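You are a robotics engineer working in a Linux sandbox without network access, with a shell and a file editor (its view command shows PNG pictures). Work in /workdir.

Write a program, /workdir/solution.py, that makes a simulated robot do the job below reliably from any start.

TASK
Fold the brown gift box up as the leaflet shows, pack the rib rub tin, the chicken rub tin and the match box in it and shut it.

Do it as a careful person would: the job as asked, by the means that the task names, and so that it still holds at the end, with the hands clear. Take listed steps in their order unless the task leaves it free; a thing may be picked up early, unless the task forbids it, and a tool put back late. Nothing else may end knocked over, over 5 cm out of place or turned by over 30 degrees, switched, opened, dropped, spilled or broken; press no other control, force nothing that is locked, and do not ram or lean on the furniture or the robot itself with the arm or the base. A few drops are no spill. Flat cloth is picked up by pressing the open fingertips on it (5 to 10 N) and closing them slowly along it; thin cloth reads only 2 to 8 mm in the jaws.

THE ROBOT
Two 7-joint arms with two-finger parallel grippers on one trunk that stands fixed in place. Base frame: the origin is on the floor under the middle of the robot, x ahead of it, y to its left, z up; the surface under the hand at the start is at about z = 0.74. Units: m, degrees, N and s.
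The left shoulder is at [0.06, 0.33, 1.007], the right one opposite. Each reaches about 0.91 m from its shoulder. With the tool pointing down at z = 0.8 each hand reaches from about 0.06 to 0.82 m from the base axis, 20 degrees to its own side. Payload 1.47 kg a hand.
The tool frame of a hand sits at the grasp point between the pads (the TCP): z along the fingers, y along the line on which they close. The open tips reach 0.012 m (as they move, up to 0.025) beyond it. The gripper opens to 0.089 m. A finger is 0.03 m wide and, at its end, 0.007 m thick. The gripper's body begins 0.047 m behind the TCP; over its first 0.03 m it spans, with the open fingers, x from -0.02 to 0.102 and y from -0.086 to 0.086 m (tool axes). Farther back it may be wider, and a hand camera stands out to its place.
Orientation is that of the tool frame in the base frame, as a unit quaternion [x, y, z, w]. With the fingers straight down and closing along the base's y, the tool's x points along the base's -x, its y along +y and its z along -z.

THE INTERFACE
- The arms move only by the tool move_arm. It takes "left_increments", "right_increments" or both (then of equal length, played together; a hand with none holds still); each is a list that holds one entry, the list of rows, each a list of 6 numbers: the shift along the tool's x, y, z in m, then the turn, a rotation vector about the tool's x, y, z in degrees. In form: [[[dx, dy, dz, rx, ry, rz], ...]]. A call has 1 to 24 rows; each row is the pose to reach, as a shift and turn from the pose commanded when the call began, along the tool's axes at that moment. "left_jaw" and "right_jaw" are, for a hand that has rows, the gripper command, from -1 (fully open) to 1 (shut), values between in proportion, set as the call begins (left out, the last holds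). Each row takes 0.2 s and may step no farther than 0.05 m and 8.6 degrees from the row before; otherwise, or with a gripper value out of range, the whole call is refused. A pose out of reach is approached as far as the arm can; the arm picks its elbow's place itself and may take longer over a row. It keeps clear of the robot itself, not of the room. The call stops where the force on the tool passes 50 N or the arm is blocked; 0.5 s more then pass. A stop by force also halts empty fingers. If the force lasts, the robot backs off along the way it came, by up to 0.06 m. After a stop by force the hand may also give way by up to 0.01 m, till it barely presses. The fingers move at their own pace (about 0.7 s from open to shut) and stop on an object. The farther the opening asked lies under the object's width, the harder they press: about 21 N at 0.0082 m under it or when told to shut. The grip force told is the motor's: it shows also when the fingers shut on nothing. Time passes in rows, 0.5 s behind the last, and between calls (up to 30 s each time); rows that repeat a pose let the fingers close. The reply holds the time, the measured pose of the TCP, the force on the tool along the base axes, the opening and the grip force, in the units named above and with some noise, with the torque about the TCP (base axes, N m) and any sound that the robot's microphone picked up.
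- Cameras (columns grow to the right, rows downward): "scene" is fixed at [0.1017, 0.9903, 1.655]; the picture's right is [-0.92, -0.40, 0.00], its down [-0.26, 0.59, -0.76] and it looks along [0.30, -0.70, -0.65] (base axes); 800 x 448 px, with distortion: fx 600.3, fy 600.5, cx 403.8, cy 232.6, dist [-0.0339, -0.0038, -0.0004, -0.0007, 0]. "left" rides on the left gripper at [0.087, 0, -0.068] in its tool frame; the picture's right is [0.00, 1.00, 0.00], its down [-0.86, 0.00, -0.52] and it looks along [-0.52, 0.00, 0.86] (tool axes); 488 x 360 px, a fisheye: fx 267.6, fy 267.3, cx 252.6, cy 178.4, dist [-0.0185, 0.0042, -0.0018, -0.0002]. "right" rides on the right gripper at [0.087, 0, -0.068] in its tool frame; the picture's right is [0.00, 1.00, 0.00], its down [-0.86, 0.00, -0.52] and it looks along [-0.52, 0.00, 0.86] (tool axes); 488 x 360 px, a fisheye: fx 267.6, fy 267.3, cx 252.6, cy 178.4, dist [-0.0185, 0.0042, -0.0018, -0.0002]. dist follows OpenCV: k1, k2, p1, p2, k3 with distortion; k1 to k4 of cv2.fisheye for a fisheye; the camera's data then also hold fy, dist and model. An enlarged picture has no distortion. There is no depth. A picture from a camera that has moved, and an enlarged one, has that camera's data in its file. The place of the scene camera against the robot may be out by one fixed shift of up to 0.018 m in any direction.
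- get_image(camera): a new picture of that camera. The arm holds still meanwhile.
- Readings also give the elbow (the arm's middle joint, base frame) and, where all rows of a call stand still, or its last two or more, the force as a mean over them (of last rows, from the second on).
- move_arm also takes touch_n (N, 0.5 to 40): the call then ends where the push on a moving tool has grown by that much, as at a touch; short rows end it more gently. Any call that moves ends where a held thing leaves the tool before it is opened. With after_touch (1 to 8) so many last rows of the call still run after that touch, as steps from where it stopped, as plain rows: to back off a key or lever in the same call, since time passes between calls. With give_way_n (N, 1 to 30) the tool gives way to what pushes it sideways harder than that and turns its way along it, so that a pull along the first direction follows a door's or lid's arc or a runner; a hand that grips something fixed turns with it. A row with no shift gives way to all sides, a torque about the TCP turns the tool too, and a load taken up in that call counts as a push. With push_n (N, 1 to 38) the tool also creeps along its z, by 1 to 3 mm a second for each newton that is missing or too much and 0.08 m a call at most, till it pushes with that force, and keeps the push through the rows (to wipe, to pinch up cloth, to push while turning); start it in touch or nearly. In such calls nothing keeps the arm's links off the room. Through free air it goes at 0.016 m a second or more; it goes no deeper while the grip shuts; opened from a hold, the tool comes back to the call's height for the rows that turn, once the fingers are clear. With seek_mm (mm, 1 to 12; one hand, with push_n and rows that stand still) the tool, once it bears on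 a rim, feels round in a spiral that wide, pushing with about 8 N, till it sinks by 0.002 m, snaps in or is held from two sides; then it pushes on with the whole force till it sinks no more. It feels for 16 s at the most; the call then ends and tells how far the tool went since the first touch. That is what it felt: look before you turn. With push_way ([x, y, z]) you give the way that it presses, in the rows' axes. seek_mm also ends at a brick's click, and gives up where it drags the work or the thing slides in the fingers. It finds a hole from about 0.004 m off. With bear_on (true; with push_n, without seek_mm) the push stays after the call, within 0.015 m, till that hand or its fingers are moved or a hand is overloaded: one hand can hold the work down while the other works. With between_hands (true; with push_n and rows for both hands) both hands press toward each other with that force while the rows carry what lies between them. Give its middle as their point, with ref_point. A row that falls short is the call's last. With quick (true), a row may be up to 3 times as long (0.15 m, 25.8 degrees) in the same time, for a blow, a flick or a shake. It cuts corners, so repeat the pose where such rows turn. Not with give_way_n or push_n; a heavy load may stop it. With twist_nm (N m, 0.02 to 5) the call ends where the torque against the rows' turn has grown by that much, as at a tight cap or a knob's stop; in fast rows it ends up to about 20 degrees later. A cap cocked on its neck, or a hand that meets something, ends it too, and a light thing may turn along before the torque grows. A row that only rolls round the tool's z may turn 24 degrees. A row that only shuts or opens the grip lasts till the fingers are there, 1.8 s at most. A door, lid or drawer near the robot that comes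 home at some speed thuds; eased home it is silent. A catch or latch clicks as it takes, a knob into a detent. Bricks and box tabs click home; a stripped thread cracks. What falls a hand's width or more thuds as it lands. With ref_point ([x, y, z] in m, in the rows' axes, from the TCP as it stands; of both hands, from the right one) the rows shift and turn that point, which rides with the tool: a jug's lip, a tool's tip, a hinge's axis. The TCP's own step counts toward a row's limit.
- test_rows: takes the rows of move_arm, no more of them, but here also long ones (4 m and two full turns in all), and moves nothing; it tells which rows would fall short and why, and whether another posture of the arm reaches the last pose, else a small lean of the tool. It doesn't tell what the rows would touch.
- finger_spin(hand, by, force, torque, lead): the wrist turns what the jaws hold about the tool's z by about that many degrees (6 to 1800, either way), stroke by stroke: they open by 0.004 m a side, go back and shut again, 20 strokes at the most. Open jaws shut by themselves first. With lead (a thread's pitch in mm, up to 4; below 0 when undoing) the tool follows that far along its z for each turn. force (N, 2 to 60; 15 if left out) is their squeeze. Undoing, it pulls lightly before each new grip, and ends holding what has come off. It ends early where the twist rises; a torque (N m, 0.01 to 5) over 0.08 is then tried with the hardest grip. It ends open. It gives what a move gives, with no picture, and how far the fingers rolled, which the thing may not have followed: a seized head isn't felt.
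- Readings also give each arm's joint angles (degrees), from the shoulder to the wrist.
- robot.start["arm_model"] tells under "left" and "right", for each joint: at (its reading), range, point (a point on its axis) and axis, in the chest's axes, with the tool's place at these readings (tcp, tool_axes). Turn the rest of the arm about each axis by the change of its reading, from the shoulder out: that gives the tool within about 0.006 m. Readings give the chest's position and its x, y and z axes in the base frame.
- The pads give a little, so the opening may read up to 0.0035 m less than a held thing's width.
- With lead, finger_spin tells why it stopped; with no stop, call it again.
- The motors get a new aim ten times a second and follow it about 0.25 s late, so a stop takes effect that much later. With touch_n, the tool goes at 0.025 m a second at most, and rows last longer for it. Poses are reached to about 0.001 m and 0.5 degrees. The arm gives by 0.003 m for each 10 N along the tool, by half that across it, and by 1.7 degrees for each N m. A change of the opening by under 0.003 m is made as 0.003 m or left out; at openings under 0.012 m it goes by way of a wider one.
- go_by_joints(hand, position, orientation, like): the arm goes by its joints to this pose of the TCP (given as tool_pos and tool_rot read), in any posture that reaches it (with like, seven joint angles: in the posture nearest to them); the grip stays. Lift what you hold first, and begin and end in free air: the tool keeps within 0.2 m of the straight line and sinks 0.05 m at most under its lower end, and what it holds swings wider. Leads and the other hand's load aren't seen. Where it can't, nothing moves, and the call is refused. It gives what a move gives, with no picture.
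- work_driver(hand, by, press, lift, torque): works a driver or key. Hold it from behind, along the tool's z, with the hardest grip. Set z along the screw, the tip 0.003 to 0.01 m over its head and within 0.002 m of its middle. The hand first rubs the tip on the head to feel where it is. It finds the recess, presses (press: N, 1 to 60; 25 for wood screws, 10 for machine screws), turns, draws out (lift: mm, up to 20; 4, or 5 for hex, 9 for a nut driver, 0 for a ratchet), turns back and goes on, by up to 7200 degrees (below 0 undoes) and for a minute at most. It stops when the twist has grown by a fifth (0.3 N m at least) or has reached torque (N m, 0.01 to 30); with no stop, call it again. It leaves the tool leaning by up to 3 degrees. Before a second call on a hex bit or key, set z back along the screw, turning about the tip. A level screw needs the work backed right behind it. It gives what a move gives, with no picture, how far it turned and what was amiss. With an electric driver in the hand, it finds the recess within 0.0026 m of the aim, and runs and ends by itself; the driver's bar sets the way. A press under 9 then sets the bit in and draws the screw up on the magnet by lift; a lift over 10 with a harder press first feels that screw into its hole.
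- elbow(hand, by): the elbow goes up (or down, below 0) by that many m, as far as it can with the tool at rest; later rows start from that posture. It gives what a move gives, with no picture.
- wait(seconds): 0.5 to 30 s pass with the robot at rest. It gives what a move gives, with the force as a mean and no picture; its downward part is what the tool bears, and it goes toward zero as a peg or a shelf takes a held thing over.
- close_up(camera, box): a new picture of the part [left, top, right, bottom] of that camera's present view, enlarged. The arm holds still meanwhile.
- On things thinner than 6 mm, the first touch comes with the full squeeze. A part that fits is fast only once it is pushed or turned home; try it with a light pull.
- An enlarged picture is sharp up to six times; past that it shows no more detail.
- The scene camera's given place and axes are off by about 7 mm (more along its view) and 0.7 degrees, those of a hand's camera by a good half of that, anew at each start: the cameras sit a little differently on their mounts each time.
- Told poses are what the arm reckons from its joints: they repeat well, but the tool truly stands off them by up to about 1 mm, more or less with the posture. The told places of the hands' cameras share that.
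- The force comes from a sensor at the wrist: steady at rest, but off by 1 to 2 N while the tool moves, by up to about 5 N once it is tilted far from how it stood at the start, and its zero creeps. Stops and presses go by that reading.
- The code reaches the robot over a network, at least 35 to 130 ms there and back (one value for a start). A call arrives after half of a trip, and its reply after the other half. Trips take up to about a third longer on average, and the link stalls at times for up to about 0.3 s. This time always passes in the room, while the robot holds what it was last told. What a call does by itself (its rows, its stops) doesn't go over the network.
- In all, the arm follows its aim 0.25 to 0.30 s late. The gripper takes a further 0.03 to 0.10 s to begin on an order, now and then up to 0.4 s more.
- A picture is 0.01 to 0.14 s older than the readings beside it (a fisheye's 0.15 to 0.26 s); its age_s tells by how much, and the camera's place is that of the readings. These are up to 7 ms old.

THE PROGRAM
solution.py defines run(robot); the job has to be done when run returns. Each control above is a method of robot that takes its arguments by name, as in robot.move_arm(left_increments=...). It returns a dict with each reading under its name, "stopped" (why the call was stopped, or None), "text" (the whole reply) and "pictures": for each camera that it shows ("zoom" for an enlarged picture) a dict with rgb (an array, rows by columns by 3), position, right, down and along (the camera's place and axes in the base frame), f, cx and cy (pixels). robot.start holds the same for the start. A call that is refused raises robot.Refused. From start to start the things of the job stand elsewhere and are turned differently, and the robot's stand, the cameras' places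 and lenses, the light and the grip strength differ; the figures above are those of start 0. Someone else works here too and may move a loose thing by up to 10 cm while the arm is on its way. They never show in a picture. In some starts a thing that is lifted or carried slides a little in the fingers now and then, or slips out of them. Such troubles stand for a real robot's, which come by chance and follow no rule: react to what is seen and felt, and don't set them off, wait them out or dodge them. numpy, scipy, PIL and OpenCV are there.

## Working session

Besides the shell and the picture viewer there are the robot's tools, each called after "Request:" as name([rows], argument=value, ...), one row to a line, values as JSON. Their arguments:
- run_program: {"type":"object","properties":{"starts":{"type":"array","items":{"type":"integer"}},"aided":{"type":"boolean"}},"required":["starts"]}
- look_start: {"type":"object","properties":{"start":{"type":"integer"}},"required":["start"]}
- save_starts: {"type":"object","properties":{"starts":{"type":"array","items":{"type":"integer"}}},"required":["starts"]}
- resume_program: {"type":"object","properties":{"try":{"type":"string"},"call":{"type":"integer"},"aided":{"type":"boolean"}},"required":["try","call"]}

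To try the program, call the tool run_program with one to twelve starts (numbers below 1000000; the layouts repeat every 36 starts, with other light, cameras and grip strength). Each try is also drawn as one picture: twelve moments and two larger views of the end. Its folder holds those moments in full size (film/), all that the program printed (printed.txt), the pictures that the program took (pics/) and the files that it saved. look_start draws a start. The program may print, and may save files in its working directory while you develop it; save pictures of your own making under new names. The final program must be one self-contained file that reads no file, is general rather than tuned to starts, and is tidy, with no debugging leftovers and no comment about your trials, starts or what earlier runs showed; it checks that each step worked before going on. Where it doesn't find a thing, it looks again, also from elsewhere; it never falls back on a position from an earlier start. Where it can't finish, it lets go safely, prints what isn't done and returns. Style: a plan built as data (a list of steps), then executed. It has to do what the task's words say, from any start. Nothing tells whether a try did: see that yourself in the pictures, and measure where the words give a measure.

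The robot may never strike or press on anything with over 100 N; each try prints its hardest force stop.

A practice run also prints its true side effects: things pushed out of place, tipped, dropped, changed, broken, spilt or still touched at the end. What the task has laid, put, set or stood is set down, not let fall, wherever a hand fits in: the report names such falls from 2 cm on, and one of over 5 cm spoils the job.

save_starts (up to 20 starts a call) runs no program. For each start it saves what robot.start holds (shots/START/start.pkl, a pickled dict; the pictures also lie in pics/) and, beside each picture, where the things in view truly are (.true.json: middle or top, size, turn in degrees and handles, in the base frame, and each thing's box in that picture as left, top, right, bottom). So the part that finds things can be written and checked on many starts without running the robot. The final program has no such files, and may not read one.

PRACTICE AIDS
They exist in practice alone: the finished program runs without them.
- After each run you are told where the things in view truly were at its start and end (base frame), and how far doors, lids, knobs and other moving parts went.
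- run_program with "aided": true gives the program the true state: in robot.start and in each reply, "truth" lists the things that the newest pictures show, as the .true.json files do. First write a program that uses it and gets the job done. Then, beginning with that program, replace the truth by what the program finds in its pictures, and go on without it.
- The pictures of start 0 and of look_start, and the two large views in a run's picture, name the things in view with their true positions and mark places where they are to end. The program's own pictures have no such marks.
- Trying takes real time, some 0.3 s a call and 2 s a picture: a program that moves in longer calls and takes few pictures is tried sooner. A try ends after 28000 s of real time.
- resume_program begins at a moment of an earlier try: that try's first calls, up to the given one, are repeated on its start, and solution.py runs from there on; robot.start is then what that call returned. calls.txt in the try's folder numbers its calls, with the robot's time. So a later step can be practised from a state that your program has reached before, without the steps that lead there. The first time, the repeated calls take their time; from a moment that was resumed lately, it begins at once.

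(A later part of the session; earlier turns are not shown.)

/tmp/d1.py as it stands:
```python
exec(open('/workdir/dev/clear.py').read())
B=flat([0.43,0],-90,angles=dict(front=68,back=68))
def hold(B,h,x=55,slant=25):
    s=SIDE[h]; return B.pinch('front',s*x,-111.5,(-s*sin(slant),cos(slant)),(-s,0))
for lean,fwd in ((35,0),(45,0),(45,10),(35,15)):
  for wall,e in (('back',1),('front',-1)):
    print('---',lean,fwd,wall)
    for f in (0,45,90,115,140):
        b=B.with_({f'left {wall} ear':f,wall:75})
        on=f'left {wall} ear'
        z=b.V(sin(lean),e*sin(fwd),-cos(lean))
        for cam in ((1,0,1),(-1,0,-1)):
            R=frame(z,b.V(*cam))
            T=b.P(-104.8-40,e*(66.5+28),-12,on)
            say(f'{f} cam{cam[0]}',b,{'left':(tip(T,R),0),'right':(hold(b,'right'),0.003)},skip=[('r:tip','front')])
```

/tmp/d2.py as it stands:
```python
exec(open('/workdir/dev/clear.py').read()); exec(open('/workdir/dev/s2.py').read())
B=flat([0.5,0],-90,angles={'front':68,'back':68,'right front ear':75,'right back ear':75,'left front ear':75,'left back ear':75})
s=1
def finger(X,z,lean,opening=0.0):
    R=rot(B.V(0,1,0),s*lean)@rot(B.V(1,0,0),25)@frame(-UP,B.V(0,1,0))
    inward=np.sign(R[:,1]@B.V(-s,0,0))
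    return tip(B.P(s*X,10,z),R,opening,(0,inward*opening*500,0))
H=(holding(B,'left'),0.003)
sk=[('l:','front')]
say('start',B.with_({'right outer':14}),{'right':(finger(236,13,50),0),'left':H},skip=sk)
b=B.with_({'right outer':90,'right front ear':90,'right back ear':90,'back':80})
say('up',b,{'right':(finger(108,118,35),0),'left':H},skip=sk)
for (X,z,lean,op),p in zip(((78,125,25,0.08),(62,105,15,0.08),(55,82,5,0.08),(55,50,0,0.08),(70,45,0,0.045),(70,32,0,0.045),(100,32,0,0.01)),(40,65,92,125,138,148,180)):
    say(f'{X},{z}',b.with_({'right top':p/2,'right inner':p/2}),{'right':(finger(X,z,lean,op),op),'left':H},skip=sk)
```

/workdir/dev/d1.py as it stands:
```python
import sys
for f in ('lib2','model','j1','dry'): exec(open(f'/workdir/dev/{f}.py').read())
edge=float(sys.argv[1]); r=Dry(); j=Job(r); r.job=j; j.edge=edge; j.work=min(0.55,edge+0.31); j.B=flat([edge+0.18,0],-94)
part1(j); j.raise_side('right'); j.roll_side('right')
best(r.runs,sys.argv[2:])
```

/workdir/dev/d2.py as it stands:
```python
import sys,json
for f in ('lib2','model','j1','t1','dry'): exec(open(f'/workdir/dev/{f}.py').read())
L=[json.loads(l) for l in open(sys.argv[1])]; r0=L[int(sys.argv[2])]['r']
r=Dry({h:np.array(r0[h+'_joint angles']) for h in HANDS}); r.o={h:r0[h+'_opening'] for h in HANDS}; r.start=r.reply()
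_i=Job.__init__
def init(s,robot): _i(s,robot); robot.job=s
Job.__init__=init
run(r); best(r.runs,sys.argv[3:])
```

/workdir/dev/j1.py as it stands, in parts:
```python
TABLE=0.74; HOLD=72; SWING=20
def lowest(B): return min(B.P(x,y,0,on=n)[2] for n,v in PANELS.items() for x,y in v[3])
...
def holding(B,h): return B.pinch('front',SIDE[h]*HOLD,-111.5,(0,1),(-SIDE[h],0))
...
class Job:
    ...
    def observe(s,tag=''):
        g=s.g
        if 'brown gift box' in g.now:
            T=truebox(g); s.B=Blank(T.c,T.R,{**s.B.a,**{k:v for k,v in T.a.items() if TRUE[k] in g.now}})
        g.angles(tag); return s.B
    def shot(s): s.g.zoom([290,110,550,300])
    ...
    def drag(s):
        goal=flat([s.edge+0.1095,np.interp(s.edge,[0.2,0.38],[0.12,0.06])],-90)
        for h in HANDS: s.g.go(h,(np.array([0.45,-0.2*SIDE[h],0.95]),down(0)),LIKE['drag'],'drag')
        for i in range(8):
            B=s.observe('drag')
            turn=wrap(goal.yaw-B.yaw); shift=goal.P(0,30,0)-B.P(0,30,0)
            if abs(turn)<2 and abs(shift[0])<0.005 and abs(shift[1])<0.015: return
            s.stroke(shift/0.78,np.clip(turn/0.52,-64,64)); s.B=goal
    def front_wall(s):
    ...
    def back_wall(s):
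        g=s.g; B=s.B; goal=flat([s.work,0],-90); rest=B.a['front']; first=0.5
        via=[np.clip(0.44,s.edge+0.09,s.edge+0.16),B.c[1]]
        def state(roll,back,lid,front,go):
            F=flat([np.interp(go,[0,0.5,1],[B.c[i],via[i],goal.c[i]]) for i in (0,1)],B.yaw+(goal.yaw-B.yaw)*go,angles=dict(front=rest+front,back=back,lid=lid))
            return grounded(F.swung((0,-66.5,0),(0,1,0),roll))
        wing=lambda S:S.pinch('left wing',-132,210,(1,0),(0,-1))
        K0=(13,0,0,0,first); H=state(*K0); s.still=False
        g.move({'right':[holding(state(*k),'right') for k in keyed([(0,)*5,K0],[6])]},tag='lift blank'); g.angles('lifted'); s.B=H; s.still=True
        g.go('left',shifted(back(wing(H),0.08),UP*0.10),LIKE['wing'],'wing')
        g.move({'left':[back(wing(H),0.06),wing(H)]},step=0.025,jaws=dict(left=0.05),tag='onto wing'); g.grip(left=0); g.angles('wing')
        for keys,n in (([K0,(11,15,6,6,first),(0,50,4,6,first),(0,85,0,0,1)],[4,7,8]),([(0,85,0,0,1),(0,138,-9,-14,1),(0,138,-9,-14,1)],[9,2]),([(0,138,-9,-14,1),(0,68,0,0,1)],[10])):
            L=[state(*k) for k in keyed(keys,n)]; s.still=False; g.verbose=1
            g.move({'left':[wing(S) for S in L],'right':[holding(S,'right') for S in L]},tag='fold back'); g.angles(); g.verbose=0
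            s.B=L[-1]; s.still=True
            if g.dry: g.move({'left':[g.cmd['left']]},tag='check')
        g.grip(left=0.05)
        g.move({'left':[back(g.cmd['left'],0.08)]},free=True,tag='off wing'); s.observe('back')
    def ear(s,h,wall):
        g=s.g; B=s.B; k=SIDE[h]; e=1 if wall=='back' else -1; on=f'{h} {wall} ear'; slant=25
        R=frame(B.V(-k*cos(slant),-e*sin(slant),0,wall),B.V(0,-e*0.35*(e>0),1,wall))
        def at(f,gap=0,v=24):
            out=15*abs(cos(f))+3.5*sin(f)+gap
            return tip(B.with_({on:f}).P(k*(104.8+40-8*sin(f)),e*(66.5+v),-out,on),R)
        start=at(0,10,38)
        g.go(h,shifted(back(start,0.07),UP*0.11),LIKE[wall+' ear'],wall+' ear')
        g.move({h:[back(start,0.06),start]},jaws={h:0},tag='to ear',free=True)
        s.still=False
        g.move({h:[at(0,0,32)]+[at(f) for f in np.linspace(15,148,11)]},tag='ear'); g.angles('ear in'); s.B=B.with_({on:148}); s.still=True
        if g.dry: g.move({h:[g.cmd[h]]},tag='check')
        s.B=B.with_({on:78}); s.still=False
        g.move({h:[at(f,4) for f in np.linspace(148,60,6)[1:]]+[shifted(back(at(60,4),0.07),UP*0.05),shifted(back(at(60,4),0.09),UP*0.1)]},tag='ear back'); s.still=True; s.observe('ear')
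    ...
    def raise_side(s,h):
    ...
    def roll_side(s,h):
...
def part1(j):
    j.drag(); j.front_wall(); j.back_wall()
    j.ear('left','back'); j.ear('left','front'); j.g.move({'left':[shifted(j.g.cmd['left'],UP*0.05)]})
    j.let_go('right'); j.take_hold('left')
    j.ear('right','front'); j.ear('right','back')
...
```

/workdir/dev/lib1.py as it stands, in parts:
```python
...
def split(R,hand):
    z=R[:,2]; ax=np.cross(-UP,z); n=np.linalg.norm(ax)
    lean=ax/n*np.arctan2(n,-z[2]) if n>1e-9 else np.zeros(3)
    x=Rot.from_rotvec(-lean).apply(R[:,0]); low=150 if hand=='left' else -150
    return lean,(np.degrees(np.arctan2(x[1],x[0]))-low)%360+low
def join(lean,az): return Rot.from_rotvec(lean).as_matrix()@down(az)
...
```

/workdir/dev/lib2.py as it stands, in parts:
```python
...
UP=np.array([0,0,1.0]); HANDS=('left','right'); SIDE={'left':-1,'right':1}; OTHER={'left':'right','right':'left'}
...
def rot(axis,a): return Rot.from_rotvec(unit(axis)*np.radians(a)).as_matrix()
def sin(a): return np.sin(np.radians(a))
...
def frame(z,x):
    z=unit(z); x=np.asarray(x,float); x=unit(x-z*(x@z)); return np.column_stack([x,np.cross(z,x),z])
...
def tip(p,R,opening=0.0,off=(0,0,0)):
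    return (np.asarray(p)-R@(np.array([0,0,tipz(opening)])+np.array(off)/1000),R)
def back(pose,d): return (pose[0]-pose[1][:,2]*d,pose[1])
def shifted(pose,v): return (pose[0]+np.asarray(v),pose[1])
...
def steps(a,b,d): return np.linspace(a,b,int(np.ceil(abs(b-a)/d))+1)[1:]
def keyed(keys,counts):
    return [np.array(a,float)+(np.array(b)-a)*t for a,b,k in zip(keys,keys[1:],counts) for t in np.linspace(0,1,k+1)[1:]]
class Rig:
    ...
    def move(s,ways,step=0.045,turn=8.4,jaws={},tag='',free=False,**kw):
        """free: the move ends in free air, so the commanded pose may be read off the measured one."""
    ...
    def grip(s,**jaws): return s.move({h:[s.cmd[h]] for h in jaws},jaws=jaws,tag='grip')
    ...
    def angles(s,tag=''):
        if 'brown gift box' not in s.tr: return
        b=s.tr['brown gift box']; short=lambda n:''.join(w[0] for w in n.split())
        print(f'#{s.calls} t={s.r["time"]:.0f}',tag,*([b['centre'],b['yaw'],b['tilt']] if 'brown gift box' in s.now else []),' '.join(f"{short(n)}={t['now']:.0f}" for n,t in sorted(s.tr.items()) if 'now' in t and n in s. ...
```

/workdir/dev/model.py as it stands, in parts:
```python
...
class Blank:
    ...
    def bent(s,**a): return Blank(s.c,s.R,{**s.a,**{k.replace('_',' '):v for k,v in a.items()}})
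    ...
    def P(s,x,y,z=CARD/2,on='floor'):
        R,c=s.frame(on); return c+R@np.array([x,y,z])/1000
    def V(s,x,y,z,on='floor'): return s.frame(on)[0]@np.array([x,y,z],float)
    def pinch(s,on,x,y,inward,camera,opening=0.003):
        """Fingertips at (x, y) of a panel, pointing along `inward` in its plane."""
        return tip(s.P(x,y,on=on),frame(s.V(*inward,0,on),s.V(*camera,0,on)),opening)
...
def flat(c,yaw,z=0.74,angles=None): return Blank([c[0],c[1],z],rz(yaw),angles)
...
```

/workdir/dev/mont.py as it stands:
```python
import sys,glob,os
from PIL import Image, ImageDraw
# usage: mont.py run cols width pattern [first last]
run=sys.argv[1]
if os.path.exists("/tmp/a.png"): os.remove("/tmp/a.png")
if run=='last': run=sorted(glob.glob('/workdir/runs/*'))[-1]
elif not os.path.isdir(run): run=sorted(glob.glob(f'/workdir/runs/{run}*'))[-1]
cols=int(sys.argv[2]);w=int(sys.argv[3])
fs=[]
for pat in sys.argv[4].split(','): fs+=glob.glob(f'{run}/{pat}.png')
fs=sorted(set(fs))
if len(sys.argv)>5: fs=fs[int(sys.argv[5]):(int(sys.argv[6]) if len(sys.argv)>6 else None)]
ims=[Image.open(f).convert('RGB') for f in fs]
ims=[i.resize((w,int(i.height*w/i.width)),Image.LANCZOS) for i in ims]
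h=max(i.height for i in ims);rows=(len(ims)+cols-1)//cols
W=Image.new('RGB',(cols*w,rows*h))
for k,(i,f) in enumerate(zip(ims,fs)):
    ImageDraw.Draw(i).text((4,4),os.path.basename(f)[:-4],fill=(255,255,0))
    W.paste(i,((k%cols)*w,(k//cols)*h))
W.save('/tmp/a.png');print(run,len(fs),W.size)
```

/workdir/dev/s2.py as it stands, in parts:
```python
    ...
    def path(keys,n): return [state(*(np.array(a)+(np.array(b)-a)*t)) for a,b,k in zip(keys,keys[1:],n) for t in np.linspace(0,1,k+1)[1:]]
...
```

```bash
cd /workdir; ls runs | tail -8; ls runs/023_start12 runs/023_start12/pics runs/023_start12/film; cat runs/023_start12/printed.txt | cut -c1-220; ls pics | head; cat dev/clear.py
```

```text
017_start12
018_start12
019_start12
020_start12
021_start12
022_start27
022_start9
023_start12
runs/023_start12:
calls.txt
film
film.png
log.jsonl
pics
printed.txt
solution.py

runs/023_start12/film:
00_0s.png
01_18s.png
02_30s.png
03_43s.png
04_57s.png
05_71s.png
06_86s.png
07_99s.png
08_112s.png
09_130s.png
10_144s.png
11_156s.png

runs/023_start12/pics:
000_left.json
000_left.png
000_right.json
000_right.png
000_scene.json
000_scene.png
#2 t=8 drag [0.487, -0.042, 0.741] -94.0 0 
#7[up] l e=[ -1. -10.  -4.] 0.1 F=[-0. -1. -0.] o=0.0 [ -4   0  15 148  28  33 -13]
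#7 t=19 drag [0.429, 0.089, 0.742] -88.0 0 
#12 t=30 lifted [0.434, 0.088, 0.749] -88.0 6 bw=6 fw=14
#13[grip] r e=[3. 4. 3.] 1.4 F=[ 1.  2. -2.] o=4.4 [ 43   8  16 143 -75  31  33]
#13 t=31 pinched [0.436, 0.085, 0.743] -86.0 1 fw=52
#15[fold front] r e=[2. 0. 6.] 0.5 F=[-1. -4. 15.] o=3.2 [ 18  61  24  65   7 101 -55]
#15[max] r e=[2. 0. 6.] 0.5 F=[-1. -4. 15.] o=3.2 [ 18  61  24  65   7 101 -55]
#15 t=37 max [0.429, 0.077, 0.741] -88.0 0 fw=141 lfe=-8 rfe=-8
#17 t=42 front [0.43, 0.076, 0.742] -89.0 0 fw=71
#20 t=46 lifted [0.439, 0.077, 0.796] -89.0 14 fw=67 riw=2 row=2 rwt=2
#23 t=53 wing [0.44, 0.076, 0.8] -89.0 13 fw=71
#24[fold back] l e=[1. 2. 1.] 0.8 F=[ 2. -0.  1.] o=3.2 
#24[fold back] r e=[-2.  0.  0.] 0.8 F=[-4. -1.  2.] o=3.2 
#24 t=57  [0.546, 0.001, 0.742] -89.0 1 fw=73 l=8
#26[fold back] l e=[ 0. -0.  3.] 1.2 F=[-2. -1.  7.] o=3.2 
#26[fold back] r e=[ 0. -0.  0.] 0.1 F=[-1. -0. -0.] o=3.2 
#26 t=61  [0.549, 0.0, 0.742] -90.0 0 fw=58 l=-3
#28[fold back] l e=[0. 0. 0.] 0.4 F=[-1. -2.  2.] o=2.9 
#28[fold back] r e=[-1. -0.  0.] 0.1 F=[-1.  1.  0.] o=3.2 
#28 t=65  [0.549, 0.0, 0.742] -90.0 0 fw=71
#31 t=69 back [0.549, 0.0, 0.742] -90.0 0 bw=62 fw=72
#34 t=76 ear in [0.551, -0.002, 0.742] -91.0 0 bw=59 fw=71 lbe=136 l=2
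#36 t=81 ear [0.55, 0.0, 0.742] -90.0 0 bw=56 fw=71 lbe=74
#39 t=91 ear in [0.549, 0.0, 0.742] -90.0 0 bw=56 fw=71 lbe=73 lfe=143
#41 t=94 ear [0.549, 0.0, 0.742] -90.0 0 bw=56 fw=71 lfe=76
#44 t=99 free [0.549, 0.0, 0.741] -90.0 0 lbe=73 lfe=75
#47 t=104 held [0.549, 0.0, 0.742] -90.0 0 bw=56 fw=71 lbe=73 lfe=75
#50 t=112 ear in [0.549, 0.0, 0.741] -90.0 0 bw=57 fw=71 lbe=73 lfe=75 rfe=144
#52 t=116 ear [0.549, 0.0, 0.742] -90.0 0 bw=57 fw=71 lbe=73 lfe=75 rfe=76
#54[to ear] r e=[  5. -11.   7.] 0.2 F=[1. 2. 4.] o=0.0 [ -2  70  -8  58  68  96 154]in row 5 (right hand): the force on the tool passed its limit at 50 N (the re
#55 t=126 ear in [0.55, 0.001, 0.742] -89.0 0 bw=57 fw=71 lfe=75 l=2 rbe=138 rfe=76
#57 t=130 ear [0.549, 0.0, 0.742] -90.0 0 bw=54 fw=71 lbe=73 lfe=75 rbe=72 rfe=76
#58 t=131 swung [0.549, 0.0, 0.742] -70.0 0 bw=54 fw=71 lbe=73 lfe=75 rbe=72 rfe=76
#60 t=137 rolled [0.548, 0.002, 0.762] -71.0 11 bw=54 fw=71 lbe=73 lfe=75 low=11 rfe=76
#62 t=141 raised [0.549, 0.0, 0.742] -70.0 0 fw=71 lbe=73 lfe=75 rbe=87 rfe=88 riw=6 row=86 rwt=6
#63[upright] l e=[-0. -0.  0.] 0.3 F=[-0.  1.  1.] o=2.9 
#63 t=143 upright [0.549, 0.0, 0.742] -70.0 0 bw=55 fw=91 lbe=73 lfe=75 rbe=88 rfe=90 riw=4 row=87 rwt=5
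#64[over] r e=[ 0. -0.  0.] 0.2 F=[ 1. -1.  2.] o=59.5 
#64 t=144 60 [0.549, 0.0, 0.742] -70.0 0 bw=55 fw=91 lbe=73 lfe=75 rbe=98 rfe=90 riw=14 row=90 rwt=39
#65[over] r e=[1. 2. 8.] 1.0 F=[-2. -2. 17.] o=62.4 [-38  34  57 122   8  31 -12]
#65 t=146 90 [0.549, 0.001, 0.741] -70.0 0 bw=57 fw=91 lbe=73 lfe=75 rbe=101 rfe=95 riw=53 row=90 rwt=26
#66[roll] r e=[1. 1. 3.] 0.1 F=[2. 0. 5.] o=64.0 
#66 t=148 66,60 [0.548, -0.001, 0.742] -71.0 0 bw=58 fw=91 lbe=73 lfe=75 rbe=90 rfe=89 riw=59 row=81 rwt=27
#67[roll] r e=[0. 5. 8.] 0.7 F=[-0. -1.  5.] o=53.6 [-20  26  42 123  -5  27   2]in row 2 (right hand): the held thing left the tool; the commanded pose is no
#67 t=150 78,45 [0.548, 0.0, 0.742] -71.0 0 bw=58 fw=91 lbe=73 lfe=75 rbe=91 rfe=89 riw=59 row=82 rwt=27
#68[roll] r e=[ 1.  8. 12.] 1.5 F=[-6.  4. 24.] o=43.2 [-14  24  36 123 -11  26   8]
#68 t=151 88,37 [0.549, -0.001, 0.742] -70.0 0 bw=59 fw=91 lbe=73 lfe=75 rbe=95 rfe=90 riw=76 row=87 rwt=12
#69[roll] r e=[ 1.  9. 13.] 1.6 F=[-8.  5. 26.] o=40.8 [ -7  23  31 123 -16  27  14]
#69 t=153 95,34 [0.549, -0.001, 0.741] -70.0 0 bw=60 fw=91 lbe=73 lfe=75 rbe=98 rfe=90 riw=78 row=89 rwt=12
#70[roll] r e=[ 1.  8. 12.] 1.3 F=[-6.  4. 24.] o=39.3 [ -3  22  28 122 -20  28  19]
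#70 t=154 98,34 [0.549, -0.001, 0.742] -70.0 0 bw=61 fw=91 lbe=73 lfe=75 rbe=100 rfe=90 riw=80 row=90 rwt=12
#71[clamp] r e=[ 1.  7. 12.] 1.3 F=[-7.  2. 25.] o=38.7 [ -3  22  27 122 -21  28  19]
#71 t=156 clamp [0.549, -0.001, 0.742] -70.0 0 bw=62 fw=91 lbe=73 lfe=75 rbe=99 rfe=90 riw=81 row=89 rwt=12
exec(open('/workdir/dev/lib1.py').read()); exec(open('/workdir/dev/model.py').read())
def _samples(poly,d=5):
    poly=np.array(poly,float); pts=[]
    for a,b in zip(poly,np.roll(poly,-1,0)):
        n=int(np.linalg.norm(b-a)/2.5)+1; pts+=[a+(b-a)*t for t in np.arange(n)/n]
    c=poly.astype(np.float32)
    pts+=[(x,y) for x in np.arange(poly[:,0].min(),poly[:,0].max(),d) for y in np.arange(poly[:,1].min(),poly[:,1].max(),d) if cv2.pointPolygonTest(c,(float(x),float(y)),False)>0]
    p=np.array(pts); return np.c_[p,np.full(len(p),1.4)]/1000
SAMP={n:_samples(v[3]) for n,v in PANELS.items()}
def parts(o):
    o=o*1000; zt=tipz(o/1000)*1000; L=[]
    for s,nm in ((1,'+'),(-1,'-')):
        L.append(('tip'+nm,'b',(0,s*(o/2+3.15),zt-21),(16,3.15,21)))
        L.append(('tip'+nm,'b',(0,s*(o/2+9.3),zt-26),(8.5,3,18)))
        L.append(('link','c',(0,s*(o/2+8),zt-44),(0,s*(o/2+26),zt-61),7.5))
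        L.append(('link','c',(0,s*(o/2+28),zt-63),(0,s*(o/2+31),zt-80),9))
        L.append(('link','c',(0,s*(o/2+31),zt-80),(0,s*35,-91),9))
        for x in (-9,9): L.append(('link','c',(x,s*(o/2+11),zt-46),(x,s*20,-76),6))
    L+=[('body','b',(0,0,-56),(22,30,9)),('body','b',(0,0,-80),(30,45,15)),('body','b',(0,0,-122),(37,52,28)),('block','b',(-48,0,-125),(12,25,25)),
        ('cam','c',(90,0,-76),(90,0,-76),24),('cam','c',(37,0,-130),(87,0,-78),7),('wrist','c',(0,0,-190),(0,0,-250),47)]
    return L
def sdf(part,q):
    if part[1]=='b':
        d=np.abs(q-part[2])-part[3]; return np.linalg.norm(np.maximum(d,0),axis=1)+np.minimum(d.max(1),0)
    a,b=np.array(part[2],float),np.array(part[3],float); ab=b-a; t=np.clip((q-a)@ab/max(ab@ab,1e-9),0,1)
    return np.linalg.norm(q-a-t[:,None]*ab,axis=1)-part[4]
_S=np.array([v for v in np.ndindex(3,3,3)],float)-1
def skin(o):
    out=[]
    for p in parts(o):
        if p[1]=='b': out.append((p[0],np.array(p[2])+_S*p[3]))
        else:
            u=_S[np.abs(_S).sum(1)>0]; u=u/np.linalg.norm(u,axis=1)[:,None]
            out.append((p[0],np.vstack([np.array(p[2])+(np.array(p[3])-p[2])*t+u*p[4] for t in (0,.5,1)])))
    return out
def clear(B,hands,show=12):
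    """hands: {name:(pose,opening)} -> sorted list of (mm, what)"""
    res={}
    W={n:(lambda R,c:SAMP[n]@R.T+c)(*B.frame(n)) for n in PANELS} if B else {}
    def put(k,d): res[k]=min(res.get(k,1e9),d)
    for h,((p,R),o) in hands.items():
        for n,w in W.items():
            q=(w-p)@R*1000
            if np.linalg.norm(q-[0,0,-100],axis=1).min()>230: continue
            for part in parts(o): put((h[0]+':'+part[0],n),sdf(part,q).min()-1.4)
        for nm,q in skin(o):
            w=q/1000@R.T+p; put((h[0]+':'+nm,'table'),(w[:,2].min()-0.74)*1000)
            for h2,((p2,R2),o2) in hands.items():
                if h2>h:
                    for part in parts(o2): put((h[0]+':'+nm,h2[0]+':'+part[0]),sdf(part,(w-p2)@R2*1000).min())
    return sorted((d,k) for k,d in res.items() if d<show)
def say(tag,B,hands,show=12,skip=()):
    print(tag,'; '.join(f'{a}~{b} {d:.0f}' for d,(a,b) in clear(B,hands,show) if not any(s[0] in a and s[1] in b for s in skip)))
```

View /workdir/shots/12/pics/000_scene.png

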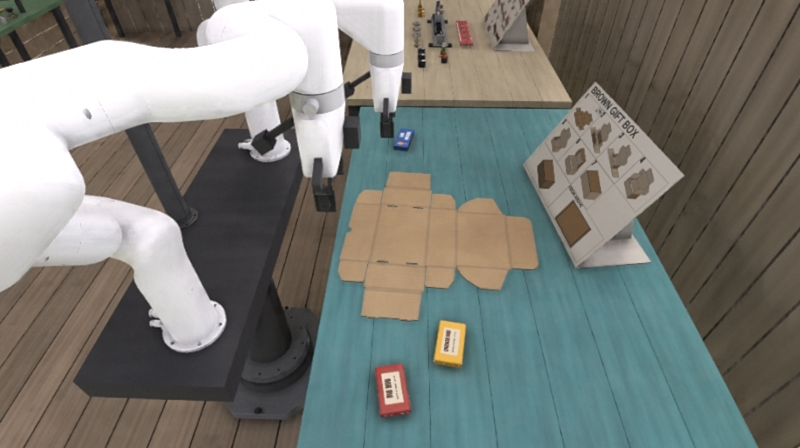

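```bash
cd /workdir; ls runs/023_start12/pics | tail; python3 dev/mont.py 023 2 700 'pics/*zoom'; cat runs/023_start12/calls.txt | sed -n 55,75p | cut -c1-150
```

```text
000_left.json
000_left.png
000_right.json
000_right.png
000_scene.json
000_scene.png
55 126.0 s move_arm
56 126.8 s move_arm
57 129.5 s move_arm
58 130.8 s move_arm
59 135.2 s go_by_joints
60 136.7 s move_arm
61 138.2 s move_arm
62 141.4 s move_arm
63 142.9 s move_arm
64 144.4 s move_arm
65 146.1 s move_arm
66 148.3 s move_arm
67 150.1 s move_arm
68 151.3 s move_arm
69 152.8 s move_arm
70 154.2 s move_arm
71 155.5 s move_armTraceback (most recent call last):
  File "/workdir/dev/mont.py", line 15, in <module>
    h=max(i.height for i in ims);rows=(len(ims)+cols-1)//cols
ValueError: max() iterable argument is empty
```

View /workdir/runs/023_start12/film/11_156s.png

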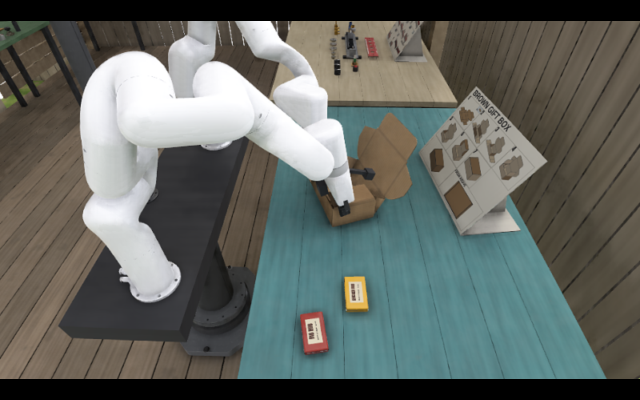

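```bash
cd /workdir; cat > /tmp/mine.py <<'E'
import json,glob,os
for d in sorted(glob.glob('/workdir/runs/0*')):
    f=d+'/log.jsonl'
    if not os.path.exists(f): continue
    seq={}
    for l in open(f):
        e=json.loads(l)
        for t in e.get('truth') or []:
            if 'now' in t:
                n=t['name'].replace('brown gift box ',''); v=round(t['now'])
                s=seq.setdefault(n,[])
                if not s or abs(s[-1]-v)>2: s.append(v)
    print(os.path.basename(d),'; '.join(''.join(w[0] for w in n.split())+':'+' '.join(map(str,s[-14:])) for n,s in seq.items() if max(map(abs,s))>45)[:420])
E
python3 /tmp/mine.py; python3 - <<'E'
import json
L=[json.loads(l) for l in open('/workdir/runs/023_start12/log.jsonl')]
for t in L[57]['truth'][:9]: print(t)
print(L[57]['r']['text'])
E
```

```text
019_start12 fw:0 23 40 66 86 102 116 100 92 65
020_start12 fw:108 93 69 64 142 134 119 85 75 143 134 119 86 79
021_start12 lfe:0 3 136 69; fw:0 25 42 73 66 63 67 71 68 63 54; bw:0 59 68 59 56 11 20 24 30
022_start27 
022_start9 
023_start12 lfe:0 -8 -1 143 76; lbe:0 136 74; fw:0 14 52 55 141 71 67 71 58 71 91; bw:0 6 1 62 59 56 59 62; riw:0 6 14 53 59 76 80; rfe:0 -8 -1 144 76 88 95 89; row:0 86 90 81 87 90; rbe:0 138 72 87 98 101 90 95 98
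{'name': 'brown gift box', 'centre': [0.549, 0.0, 0.742], 'size': [0.216, 0.133, 0.003], 'yaw': -90.0, 'tilt': 0, 'foot_top_z': [0.74, 0.743]}
{'name': 'rib rub tin', 'centre': [0.479, -0.463, 0.748], 'size': [0.094, 0.054, 0.016], 'yaw': 100.0, 'tilt': 0, 'foot_top_z': [0.74, 0.756]}
{'name': 'brown gift box inside', 'top': [0.553, 0.0, 0.743], 'size': [0.172, 0.106], 'yaw': -90.0}
{'name': 'chicken rub tin', 'centre': [0.592, -0.363, 0.748], 'size': [0.094, 0.054, 0.016], 'yaw': 80.0, 'tilt': 0, 'foot_top_z': [0.74, 0.756]}
{'name': 'match box', 'centre': [0.485, 0.405, 0.748], 'size': [0.11, 0.046, 0.016], 'yaw': 79.0, 'tilt': 0, 'foot_top_z': [0.74, 0.756]}
{'name': 'brown gift box left front ear', 'centre': [0.499, 0.112, 0.784], 'handles': [[0.522, 0.118, 0.788]], 'moves': 'turns', 'axis': [0.32, 0.0, -0.95], 'pivot': [0.47, 0.105, 0.777], 'now': 75.3, 'shut_open': [90.0, 0.0]}
{'name': 'brown gift box front wall', 'centre': [0.471, 0.0, 0.776], 'moves': 'turns', 'axis': [0.0, 1.0, 0.0], 'pivot': [0.482, 0.0, 0.742], 'now': 71.3, 'shut_open': [90.0, 0.0]}
{'name': 'brown gift box left outer wall', 'centre': [0.549, 0.145, 0.742], 'moves': 'turns', 'axis': [1.0, 0.0, 0.0], 'pivot': [0.549, 0.108, 0.742], 'now': 0.2, 'shut_open': [90.0, 0.0]}
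{'name': 'brown gift box right lid wing', 'centre': [0.694, -0.125, 0.856], 'handles': [[0.701, -0.153, 0.867]], 'moves': 'turns', 'axis': [-0.55, 0.0, -0.83], 'pivot': [0.693, -0.097, 0.854], 'now': 1.2, 'shut_open': [90.0, 0.0]}
time: 129.5
left_tool_pos: [0.4597, 0.0717, 0.8074]
left_tool_rot: [-0.698, 0.698, -0.114, 0.115]
left_contact_force: [-0.2, -0.2, -0.1]
left_torque: [-0.05, -0.05, -0.03]
left_opening: 0.0029
left_grip_force: 25.1
left_joint angles: [28.3, 10.6, 4.8, 138.5, -36.7, 18.6, -23.4]
left_elbow: [0.1499, 0.276, 1.2851]
right_tool_pos: [0.6371, -0.2409, 0.9127]
right_tool_rot: [0.028, 0.823, 0.545, -0.156]
right_contact_force: [0.1, -0.1, -0.8]
right_torque: [0.12, 0.03, 0.04]
right_opening: 0.0
right_grip_force: 0.0
right_joint angles: [-7.1, 49.3, -9.5, 72.4, 63.2, 103.7, 156.4]
right_elbow: [0.313, -0.3701, 1.1592]
right joints allow a turn about the tool's z of: [20.0, -340.0]
chest position: [0.0, -0.0001, 1.007]
chest axes: [[1.0, 0.0, -0.0001], [0.0, 1.0, 0.0], [0.0001, 0.0, 1.0]]
stops so far: 1, the hardest at 50 N
```

```bash
cd /workdir; cp dev/j1.py dev/j2.py; python3 - <<'E'
s=open('/workdir/dev/j2.py').read()
old=s[s.index("        for keys,n in (([K0,(11,15"):s.index("    def ear(s,h,wall):")]
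new='''        for keys,n in (([K0,(11,15,6,6,first),(0,50,4,6,first),(0,85,0,0,1)],[4,7,8]),([(0,85,0,0,1),(0,138,-9,-14,1)],[9])):
            L=[state(*k) for k in keyed(keys,n)]; s.still=False
            g.move({'left':[wing(S) for S in L],'right':[holding(S,'right') for S in L]},tag='fold back'); g.angles()
            s.B=L[-1]; s.still=True
        s.B=s.B.bent(front=rest)
    def crease_back(s):
        g=s.g; B=s.B; rest=B.a['front']
        wing=lambda a,way:B.bent(back=a,lid=way-a).pinch('left wing',-132,210,(1,0),(0,-1))
        R=rot(B.V(1,0,0),-15)@frame(-UP,B.V(-1,0,0))
        press=lambda a,gap=0:tip(B.bent(back=a).P(50,66.5+48,-gap-6.3*abs(sin(165-a)),'back'),R)
        s.still=False
        g.move({'right':[holding(B.bent(front=rest-8),'right')]},tag='ease')
        g.grip(right=0.025); P=back(g.cmd['right'],0.05); s.B=B.bent(front=rest-4,back=130,lid=0); s.still=True
        g.move({'right':[P,shifted(P,B.V(0.17,0,0.0)),shifted(press(112),B.V(0.17,0.01,0.10)),shifted(press(112),B.V(0,0.02,0.05)),press(112)]},jaws=dict(right=0.025),tag='round',free=True)
        g.grip(right=0); s.still=False; g.verbose=1
        A=[120,128,136,144,152,160,168,174,178,178,178]
        g.move({'right':[press(a) for a in A],'left':[wing(np.clip(a,138,173),127) for a in A]},tag='crease'); g.angles('creased'); s.B=B.bent(back=173,lid=127-173); s.still=True; s.shot()
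        if g.dry: g.move({'left':[g.cmd['left']],'right':[g.cmd['right']]},tag='check')
        A=[165,152,140,128,116,108]; s.still=False
        g.move({'right':[press(a) for a in A]+[shifted(press(108),B.V(0,0.02,0.05)),shifted(press(112),B.V(0.19,0.03,0.10))],'left':[wing(np.clip(a,135,173),127) for a in A]},tag='release',free=True); g.angles('released'); s.B=B.bent(back=130,lid=0); s.still=True
        g.move({'right':[shifted(back(holding(B,'right'),0.08),B.V(0.17,0,0))]},tag='return')
        g.move({'left':[wing(a,a-6) for a in steps(135,90,7)]},tag='unfold'); g.angles('unfolded'); g.verbose=0; s.B=B.bent(back=90,lid=-6)
        g.grip(left=0.05)
        g.move({'left':[back(g.cmd['left'],0.08)]},free=True,tag='off wing'); P=holding(s.observe('back'),'right'); s.shot()
        g.move({'right':[back(P,0.08),P]},jaws=dict(right=0.03),tag='onto hold'); g.grip(right=0); s.observe('held')
'''
s=s.replace(old,new).replace("j.drag(); j.front_wall(); j.back_wall()\n","j.drag(); j.front_wall(); j.back_wall(); j.crease_back(); part2(j)\ndef part2(j):\n")
s=s.replace("slant=25","slant=SLANT[wall]").replace("TABLE=0.74;","SLANT={'front':40,'back':30}; TABLE=0.74;").replace("B.V(0,-e*0.35*(e>0),1,wall)","B.V(0,0,1,wall)")
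open('/workdir/dev/j2.py','w').write(s)
E
cat > dev/t1.py <<'E'
def run(robot):
    j=Job(robot); j.B=flat([0.549,0],-90,angles={'front':71,'back':138,'lid':-9}); j.crease_back(); part2(j); j.shot(); j.raise_side('right'); j.roll_side('right')
E
sed -i "s/'j1'/'j2'/" dev/d2.py dev/d1.py; cd /tmp; time python3 /workdir/dev/d2.py /workdir/runs/023_start12/log.jsonl 26 | cut -c1-230
```

```text
    1 ease         r[39, 10, -6, 141, -65, 15, 5] 
    6 round        r[41, 54, -28, 65, 28, 81, -78] !J4:8 
    9 crease       l[-31, 47, 23, 118, 70, 79, -16] r[46, 50, -28, 80, 29, 71, -79] l:cam~table=-29 r:tip+~table=4 l:body~table=6 r:tip-~table=6 l:j6~table=6
#5[crease] r e=[-0.  0. -0.] 0.0 F=[0. 0. 0.] o=3.0 
#5[crease] l e=[-0.  0. -0.] 0.0 F=[0. 0. 0.] o=3.2 
   10 check        l[-31, 47, 23, 118, 70, 79, -16] r[46, 50, -28, 80, 29, 71, -79] l:cam~table=-29 l:cam~left inner=-18 r:tip+~table=4 l:body~table=6 l:body~left inner=6
#6[check] l e=[-0.  0. -0.] 0.0 F=[0. 0. 0.] o=3.2 
#6[check] r e=[-0.  0. -0.] 0.0 F=[0. 0. 0.] o=3.0 
   13 release      l[-31, 42, 24, 117, 71, 81, -11] r[28, 44, -34, 67, 22, 90, -93] 
#7[release] r e=[ 0. -0.  0.] 0.0 F=[0. 0. 0.] o=3.0 
#7[release] l e=[ 0. -0.  0.] 0.0 F=[0. 0. 0.] o=3.2 
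   15 return       r[46, -23, -34, 157, -36, 28, -48] !J4:13 
#8[return] r e=[ 0. -0. -0.] 0.0 F=[0. 0. 0.] o=3.0 
   17 unfold       l[-25, 49, 22, 96, 72, 83, 46] 
#9[unfold] l e=[ 0. -0.  0.] 0.0 F=[0. 0. 0.] o=3.2 
   19 off wing     l[-30, 51, 18, 91, 67, 91, 47] 
   20 onto hold    r[56, 11, -22, 140, -25, 16, -32] 
   24 back ear     l[-14, 32, 5, 92, 58, 79, 146] 
   25 to ear       l[-9, 46, 8, 94, 63, 65, 136] 
   28 ear          l[-5, 40, 12, 108, 71, 57, 129] 
   29 check        l[-5, 40, 12, 108, 71, 57, 129] l:body~left wing=-0
   32 ear back     l[-15, 26, 5, 105, 58, 77, 141] 
   37 front ear    l[-18, -18, 10, 151, 67, 63, -60] 
   38 to ear       l[-11, 13, 16, 147, 92, 45, -88] 
   41 ear          l[-5, 21, 20, 134, 94, 38, -82] 
   42 check        l[-5, 21, 20, 134, 94, 38, -82] 
   45 ear back     l[-18, -9, 10, 142, 66, 62, -59] 
   46              l[-18, -15, 9, 140, 63, 66, -52] 
   48 let go       r[45, -32, -35, 153, -35, 40, -54] 
   51 hold         l[26, -23, 0, 150, -14, 37, -54] 
   53 onto hold    l[26, 11, 7, 139, -39, 18, -22] 
   56 front ear    r[-18, -18, 10, 151, 67, 63, -60] 
   58 to ear       r[-11, 13, 16, 147, 92, 45, -88] 
   61 ear          r[-5, 21, 20, 134, 94, 38, -82] 
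   62 check        r[-5, 21, 20, 134, 94, 38, -82] 
   64 ear back     r[-18, -9, 10, 142, 66, 62, -59] 
   69 back ear     r[-14, 32, 5, 92, 58, 79, 146] 
   71 to ear       r[-9, 46, 8, 94, 63, 65, 136] 
   74 ear          r[-5, 40, 12, 108, 71, 57, 129] 
   74 check        r[-5, 40, 12, 108, 71, 57, 129] r:body~right wing=-0
   77 ear back     r[-15, 26, 5, 105, 58, 77, 141] 
   78 swing        l[34, 13, 7, 132, -38, 31, 3] 
   83 side         r[-20, 35, 6, 88, 43, 83, -46] 
   84 roll         l[32, 8, 4, 142, -45, 14, 9] r[-19, 48, 6, 88, 44, 73, -54] l:link~front=7
   85 under        r[-16, 43, 8, 98, 48, 66, -55] r:link~right inner=2 r:tip+~table=8
   89 raise        l[34, 13, 7, 132, -38, 31, 3] r[-1, 17, 11, 116, 44, 52, -36] 
   90 upright      l[20, 18, 15, 122, -6, 41, -31] 
#45[upright] l e=[-0. -0. -0.] 0.0 F=[0. 0. 0.] o=3.0 
   91 over         r[3, 18, 12, 119, 41, 43, -34] 
#46[over] r e=[-0.  0. -0.] 0.0 F=[0. 0. 0.] o=60.0 
   93 over         r[4, 21, 13, 120, 43, 39, -36] 
#47[over] r e=[-0.  0. -0.] 0.0 F=[0. 0. 0.] o=60.0 
   94 roll         r[9, 21, 10, 121, 35, 33, -29] 
#48[roll] r e=[-0.  0. -0.] 0.0 F=[0. 0. 0.] o=60.0 
   95 roll         r[15, 21, 6, 122, 25, 29, -19] 
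#49[roll] r e=[-0.  0. -0.] 0.0 F=[0. 0. 0.] o=48.0 
   96 roll         r[21, 21, 1, 123, 16, 27, -11] 
#50[roll] r e=[-0.  0. -0.] 0.0 F=[0. 0. 0.] o=36.0 
   97 roll         r[27, 21, -3, 123, 8, 26, -3] 
#51[roll] r e=[-0.  0. -0.] 0.0 F=[0. 0. 0.] o=25.0 
   97 roll         r[30, 21, -6, 123, 3, 26, 2] 
#52[roll] r e=[-0.  0. -0.] 0.0 F=[0. 0. 0.] o=16.0 
   99 clamp        r[30, 21, -6, 123, 3, 26, 2] 
#53[clamp] r e=[-0.  0. -0.] 0.0 F=[0. 0. 0.] o=3.0 
real	0m4.322s
user	0m4.331s
sys	0m0.081s
```

```bash
cd /workdir; python3 - <<'E'
s=open('/workdir/dev/j2.py').read()
old=s[s.index("        g.grip(right=0); s.still=False; g.verbose=1\n        A=[120"):s.index("        g.move({'right':[shifted(back(holding(B,'right'),0.08)")]
new='''        g.grip(right=0); s.still=False; g.verbose=1; W=g.cmd['left']
        g.move({'right':[press(a) for a in (120,128,134)]},tag='meet'); g.angles('met')
        g.grip(left=0.07); g.move({'left':[back(W,0.06)]},tag='off'); g.angles('off'); s.shot()
        g.move({'right':[press(a) for a in (144,152,160,168,174,179,179,179)]},tag='crease'); g.angles('creased'); s.shot()
        g.move({'right':[press(a) for a in (170,158,146,134)]},tag='release'); g.angles('released'); s.shot()
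        g.move({'left':[wing(132,128)]},tag='on'); g.grip(left=0); g.angles('on')
        g.move({'right':[press(120),press(108),shifted(press(108),B.V(0,0.02,0.05)),shifted(press(112),B.V(0.19,0.03,0.10))]},tag='leave',free=True); g.angles('left it'); s.B=B.bent(back=130,lid=0); s.still=True
'''
s=s.replace(old,new).replace("steps(135,90,7)","steps(132,90,7)").replace("SLANT={'front':40,'back':30}","SLANT={'front':40,'back':25}")
open('/workdir/dev/j2.py','w').write(s)
E
cd /tmp; python3 /workdir/dev/d2.py /workdir/runs/023_start12/log.jsonl 26 | grep '[~!]' | cut -c1-230; cd /workdir; cat dev/lib2.py dev/model.py dev/j2.py dev/t1.py > solution.py
```

```text
    6 round        r[41, 54, -28, 65, 28, 81, -78] !J4:8 
   12 crease       r[46, 50, -28, 80, 29, 71, -79] r:tip+~table=4 r:tip-~table=5
   19 return       r[46, -23, -34, 157, -36, 28, -48] !J4:13 
   33 check        l[-7, 43, 13, 107, 73, 61, 126] l:body~left wing=4 l:cam~left front ear=7
   78 check        r[-7, 43, 13, 107, 73, 61, 126] r:body~right wing=4
   88 roll         l[32, 8, 4, 142, -45, 14, 9] r[-19, 48, 6, 88, 44, 73, -54] l:link~front=7
   89 under        r[-16, 43, 8, 98, 48, 66, -55] r:link~right inner=2 r:tip+~table=8
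```

Request:
resume_program(try="runs/023_start12", call=26, aided=true)

```text
start 12: the program ran to its end; ended at 175 s after 63 calls; force stops 0; side effects: rub box front is still touched; rub box right side is still touched; rub box right roll is still touched; rub box right inner is still touched; picture: runs/024_start12/film.png
truly, at the start (base frame, m): brown gift box middle [0.487, -0.042, 0.741], turned -94.0 degrees; rib rub tin middle [0.479, -0.463, 0.748], turned 100.0 degrees; brown gift box inside top [0.491, -0.043, 0.743], turned -94.0 degrees; chicken rub tin middle [0.592, -0.363, 0.748], turned 80.0 degrees; match box middle [0.486, 0.392, 0.748], turned 79.0 degrees; brown gift box left outer wall middle [0.498, 0.102, 0.741], turned to 0.0 degrees (shut 90.0, open 0.0); brown gift box left front ear middle [0.396, 0.1, 0.741], turned to -0.0 degrees (shut 90.0, open 0.0); brown gift box left wall top middle [0.501, 0.142, 0.741], turned to 0.0 degrees (shut 90.0, open 0.0); brown gift box left inner wall middle [0.504, 0.181, 0.741], turned to 0.0 degrees (shut 90.0, open 0.0); brown gift box left back ear middle [0.599, 0.084, 0.741], turned to 0.0 degrees (shut 90.0, open 0.0); brown gift box front wall middle [0.384, -0.034, 0.741], turned to 0.0 degrees (shut 90.0, open 0.0); brown gift box back wall middle [0.59, -0.05, 0.741], turned to -0.0 degrees (shut 90.0, open 0.0); brown gift box right inner wall middle [0.47, -0.266, 0.741], turned to 0.0 degrees (shut 90.0, open 0.0); brown gift box right front ear middle [0.375, -0.169, 0.741], turned to -0.0 degrees (shut 90.0, open 0.0); brown gift box left lid wing middle [0.701, 0.066, 0.741], turned to 0.0 degrees (shut 90.0, open 0.0); brown gift box right wall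 top middle [0.473, -0.227, 0.741], turned to 0.0 degrees (shut 90.0, open 0.0)
truly, at the end (base frame, m): brown gift box middle [0.533, -0.005, 0.742], turned -70.0 degrees; rib rub tin middle [0.479, -0.463, 0.748], turned 100.0 degrees; brown gift box inside top [0.537, -0.003, 0.744], turned -70.0 degrees; chicken rub tin middle [0.584, -0.338, 0.748], turned 81.0 degrees; match box middle [0.485, 0.405, 0.748], turned 79.0 degrees; brown gift box right front ear middle [0.535, -0.116, 0.776], turned to 89.6 degrees (shut 90.0, open 0.0); brown gift box right wall top middle [0.57, -0.107, 0.818], turned to 11.9 degrees (shut 90.0, open 0.0); brown gift box right outer wall middle [0.57, -0.107, 0.778], turned to 89.4 degrees (shut 90.0, open 0.0); brown gift box right inner wall middle [0.558, -0.074, 0.811], turned to 94.8 degrees (shut 90.0, open 0.0); brown gift box left front ear middle [0.46, 0.089, 0.777], turned to 73.9 degrees (shut 90.0, open 0.0); brown gift box front wall middle [0.471, -0.027, 0.778], turned to 90.8 degrees (shut 90.0, open 0.0); brown gift box right back ear middle [0.616, -0.087, 0.785], turned to 89.3 degrees (shut 90.0, open 0.0); brown gift box left outer wall middle [0.484, 0.132, 0.743], turned to 0.3 degrees (shut 90.0, open 0.0); brown gift box left back ear middle [0.543, 0.122, 0.786], turned to 69.0 degrees (shut 90.0, open 0.0); brown gift box left wall top middle [0.47, 0.169, 0.743], turned to 0.5 degrees (shut 90.0, open 0.0); brown gift box back wall middle [0.608, 0.022, 0.776], turned to 69.3 degrees (shut 90.0, open 0.0)
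truly, parts that move: brown gift box left outer wall turns from 90 (shut) to 0 (open) degrees: 0 at the start, 0 to 10.7 on the way, 0.3 at the end; brown gift box left front ear turns from 90 (shut) to 0 (open) degrees: -0 at the start, -7.5 to 146.5 on the way, 73.9 at the end; brown gift box left wall top turns from 90 (shut) to 0 (open) degrees: 0 at the start, 0 to 0.9 on the way, 0.5 at the end; brown gift box left inner wall turns from 90 (shut) to 0 (open) degrees: 0 at the start, 0 to 0.2 on the way, 0.2 at the end; brown gift box left back ear turns from 90 (shut) to 0 (open) degrees: 0 at the start, -13.6 to 138 on the way, 69 at the end; brown gift box front wall turns from 90 (shut) to 0 (open) degrees: 0 at the start, 0 to 141.3 on the way, 90.8 at the end; brown gift box back wall turns from 90 (shut) to 0 (open) degrees: -0 at the start, -0 to 143.9 on the way, 69.3 at the end; brown gift box right inner wall turns from 90 (shut) to 0 (open) degrees: 0 at the start, 0 to 99.3 on the way, 94.8 at the end
=146
#30 t=116 ear [0.533, -0.003, 0.742] -89.0 0 bw=70 fw=71 lfe=74 rbe=-3
#33 t=121 free [0.533, -0.004, 0.741] -89.0 0 lbe=69 lfe=74
#36 t=127 held [0.533, -0.003, 0.742] -89.0 0 bw=70 fw=71 lbe=69 lfe=74 l=3
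#39 t=134 ear in [0.533, -0.003, 0.741] -89.0 0 bw=71 fw=71 lbe=69 lfe=74 rbe=-3 rfe=146
#40 t=137 ear [0.533, -0.003, 0.742] -89.0 0 bw=71 fw=71 lbe=69 lfe=74 rfe=74
#43 t=146 ear in [0.535, -0.002, 0.742] -88.0 0 bw=71 fw=71 lbe=69 lfe=74 rbe=139 rfe=74
#44 t=149 ear [0.533, -0.003, 0.742] -89.0 0 bw=68 fw=71 lbe=69 lfe=74 rbe=70 rfe=74
#46 t=150 swung [0.533, -0.003, 0.742] -70.0 0 bw=68 fw=71 lbe=69 lfe=74 rfe=74
#48 t=157 rolled [0.532, -0.001, 0.762] -70.0 11 bw=69 fw=71 lbe=69 lfe=74 low=11 rfe=74
#50 t=161 raised [0.534, -0.002, 0.742] -70.0 0 fw=71 lbe=69 lfe=74 rbe=88 rfe=88 riw=6 row=85 rwt=7
#51[upright] l e=[ 0.  0. -0.] 0.2 F=[-0.  1. -1.] o=2.9 
#51 t=163 upright [0.534, -0.002, 0.742] -70.0 0 fw=91 lbe=69 lfe=74 rbe=88 rfe=90 riw=4 row=87 rwt=5
#53[over] r e=[ 0. -0.  1.] 0.2 F=[ 1. -2.  2.] o=60.1 
#53 t=164 60 [0.533, -0.002, 0.741] -70.0 0 fw=91 lbe=69 lfe=74 rbe=96 rfe=90 riw=14 row=90 rwt=38
#54[over] r e=[ 0. -0.  2.] 0.3 F=[ 1. -2.  4.] o=60.5 
#54 t=166 90 [0.533, -0.002, 0.742] -70.0 0 fw=91 lbe=69 lfe=74 rbe=94 rfe=90 riw=59 row=90 rwt=31
#56[roll] r e=[-0.  4.  9.] 1.2 F=[-4.  1. 19.] o=64.0 [-28  26  48 126  10  28 -11]
#56 t=168 66,60 [0.533, -0.002, 0.742] -70.0 0 bw=68 fw=91 lbe=69 lfe=74 rbe=90 rfe=90 riw=92 row=90 rwt=13
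#57[roll] r e=[-2. 15. 19.] 2.4 F=[-13.  12.  36.] o=56.4 [-20  22  42 126   3  27  -4]
#57 t=169 78,45 [0.535, -0.003, 0.742] -70.0 0 bw=68 fw=90 lbe=69 lfe=74 rbe=90 rfe=90 riw=97 row=90 rwt=9
#59[roll] r e=[-2. 19. 22.] 2.5 F=[-14.  16.  39.] o=58.0 [-12  20  36 126  -4  27   4]
#59 t=171 88,37 [0.536, -0.004, 0.742] -70.0 0 bw=69 fw=90 lbe=69 lfe=74 rbe=90 rfe=90 riw=99 row=90 rwt=9
#60[roll] r e=[-1. 21. 19.] 1.6 F=[-10.  20.  30.] o=62.0 [ -4  19  29 126 -12  27  13]
#60 t=172 95,34 [0.537, -0.006, 0.743] -70.0 1 bw=69 fw=89 lbe=69 lfe=74 rbe=90 rfe=90 riw=99 row=90 rwt=9
#61[roll] r e=[1. 1. 4.] 0.2 F=[ 1. -2.  3.] o=30.8 [  0  20  24 126 -18  27  18]in row 1 (right hand): the held thing left the tool; the commanded pose is no
#61 t=174 98,34 [0.533, -0.005, 0.742] -70.0 0 bw=69 fw=91 lbe=69 lfe=74 rbe=89 rfe=90 riw=95 row=89 rwt=12
#62[clamp] r e=[2. 0. 5.] 0.2 F=[-1. -2. 10.] o=30.4 
#62 t=175 clamp [0.533, -0.005, 0.742] -70.0 0 bw=69 fw=91 lbe=69 lfe=74 rbe=89 rfe=90 riw=95 row=89 rwt=12
```

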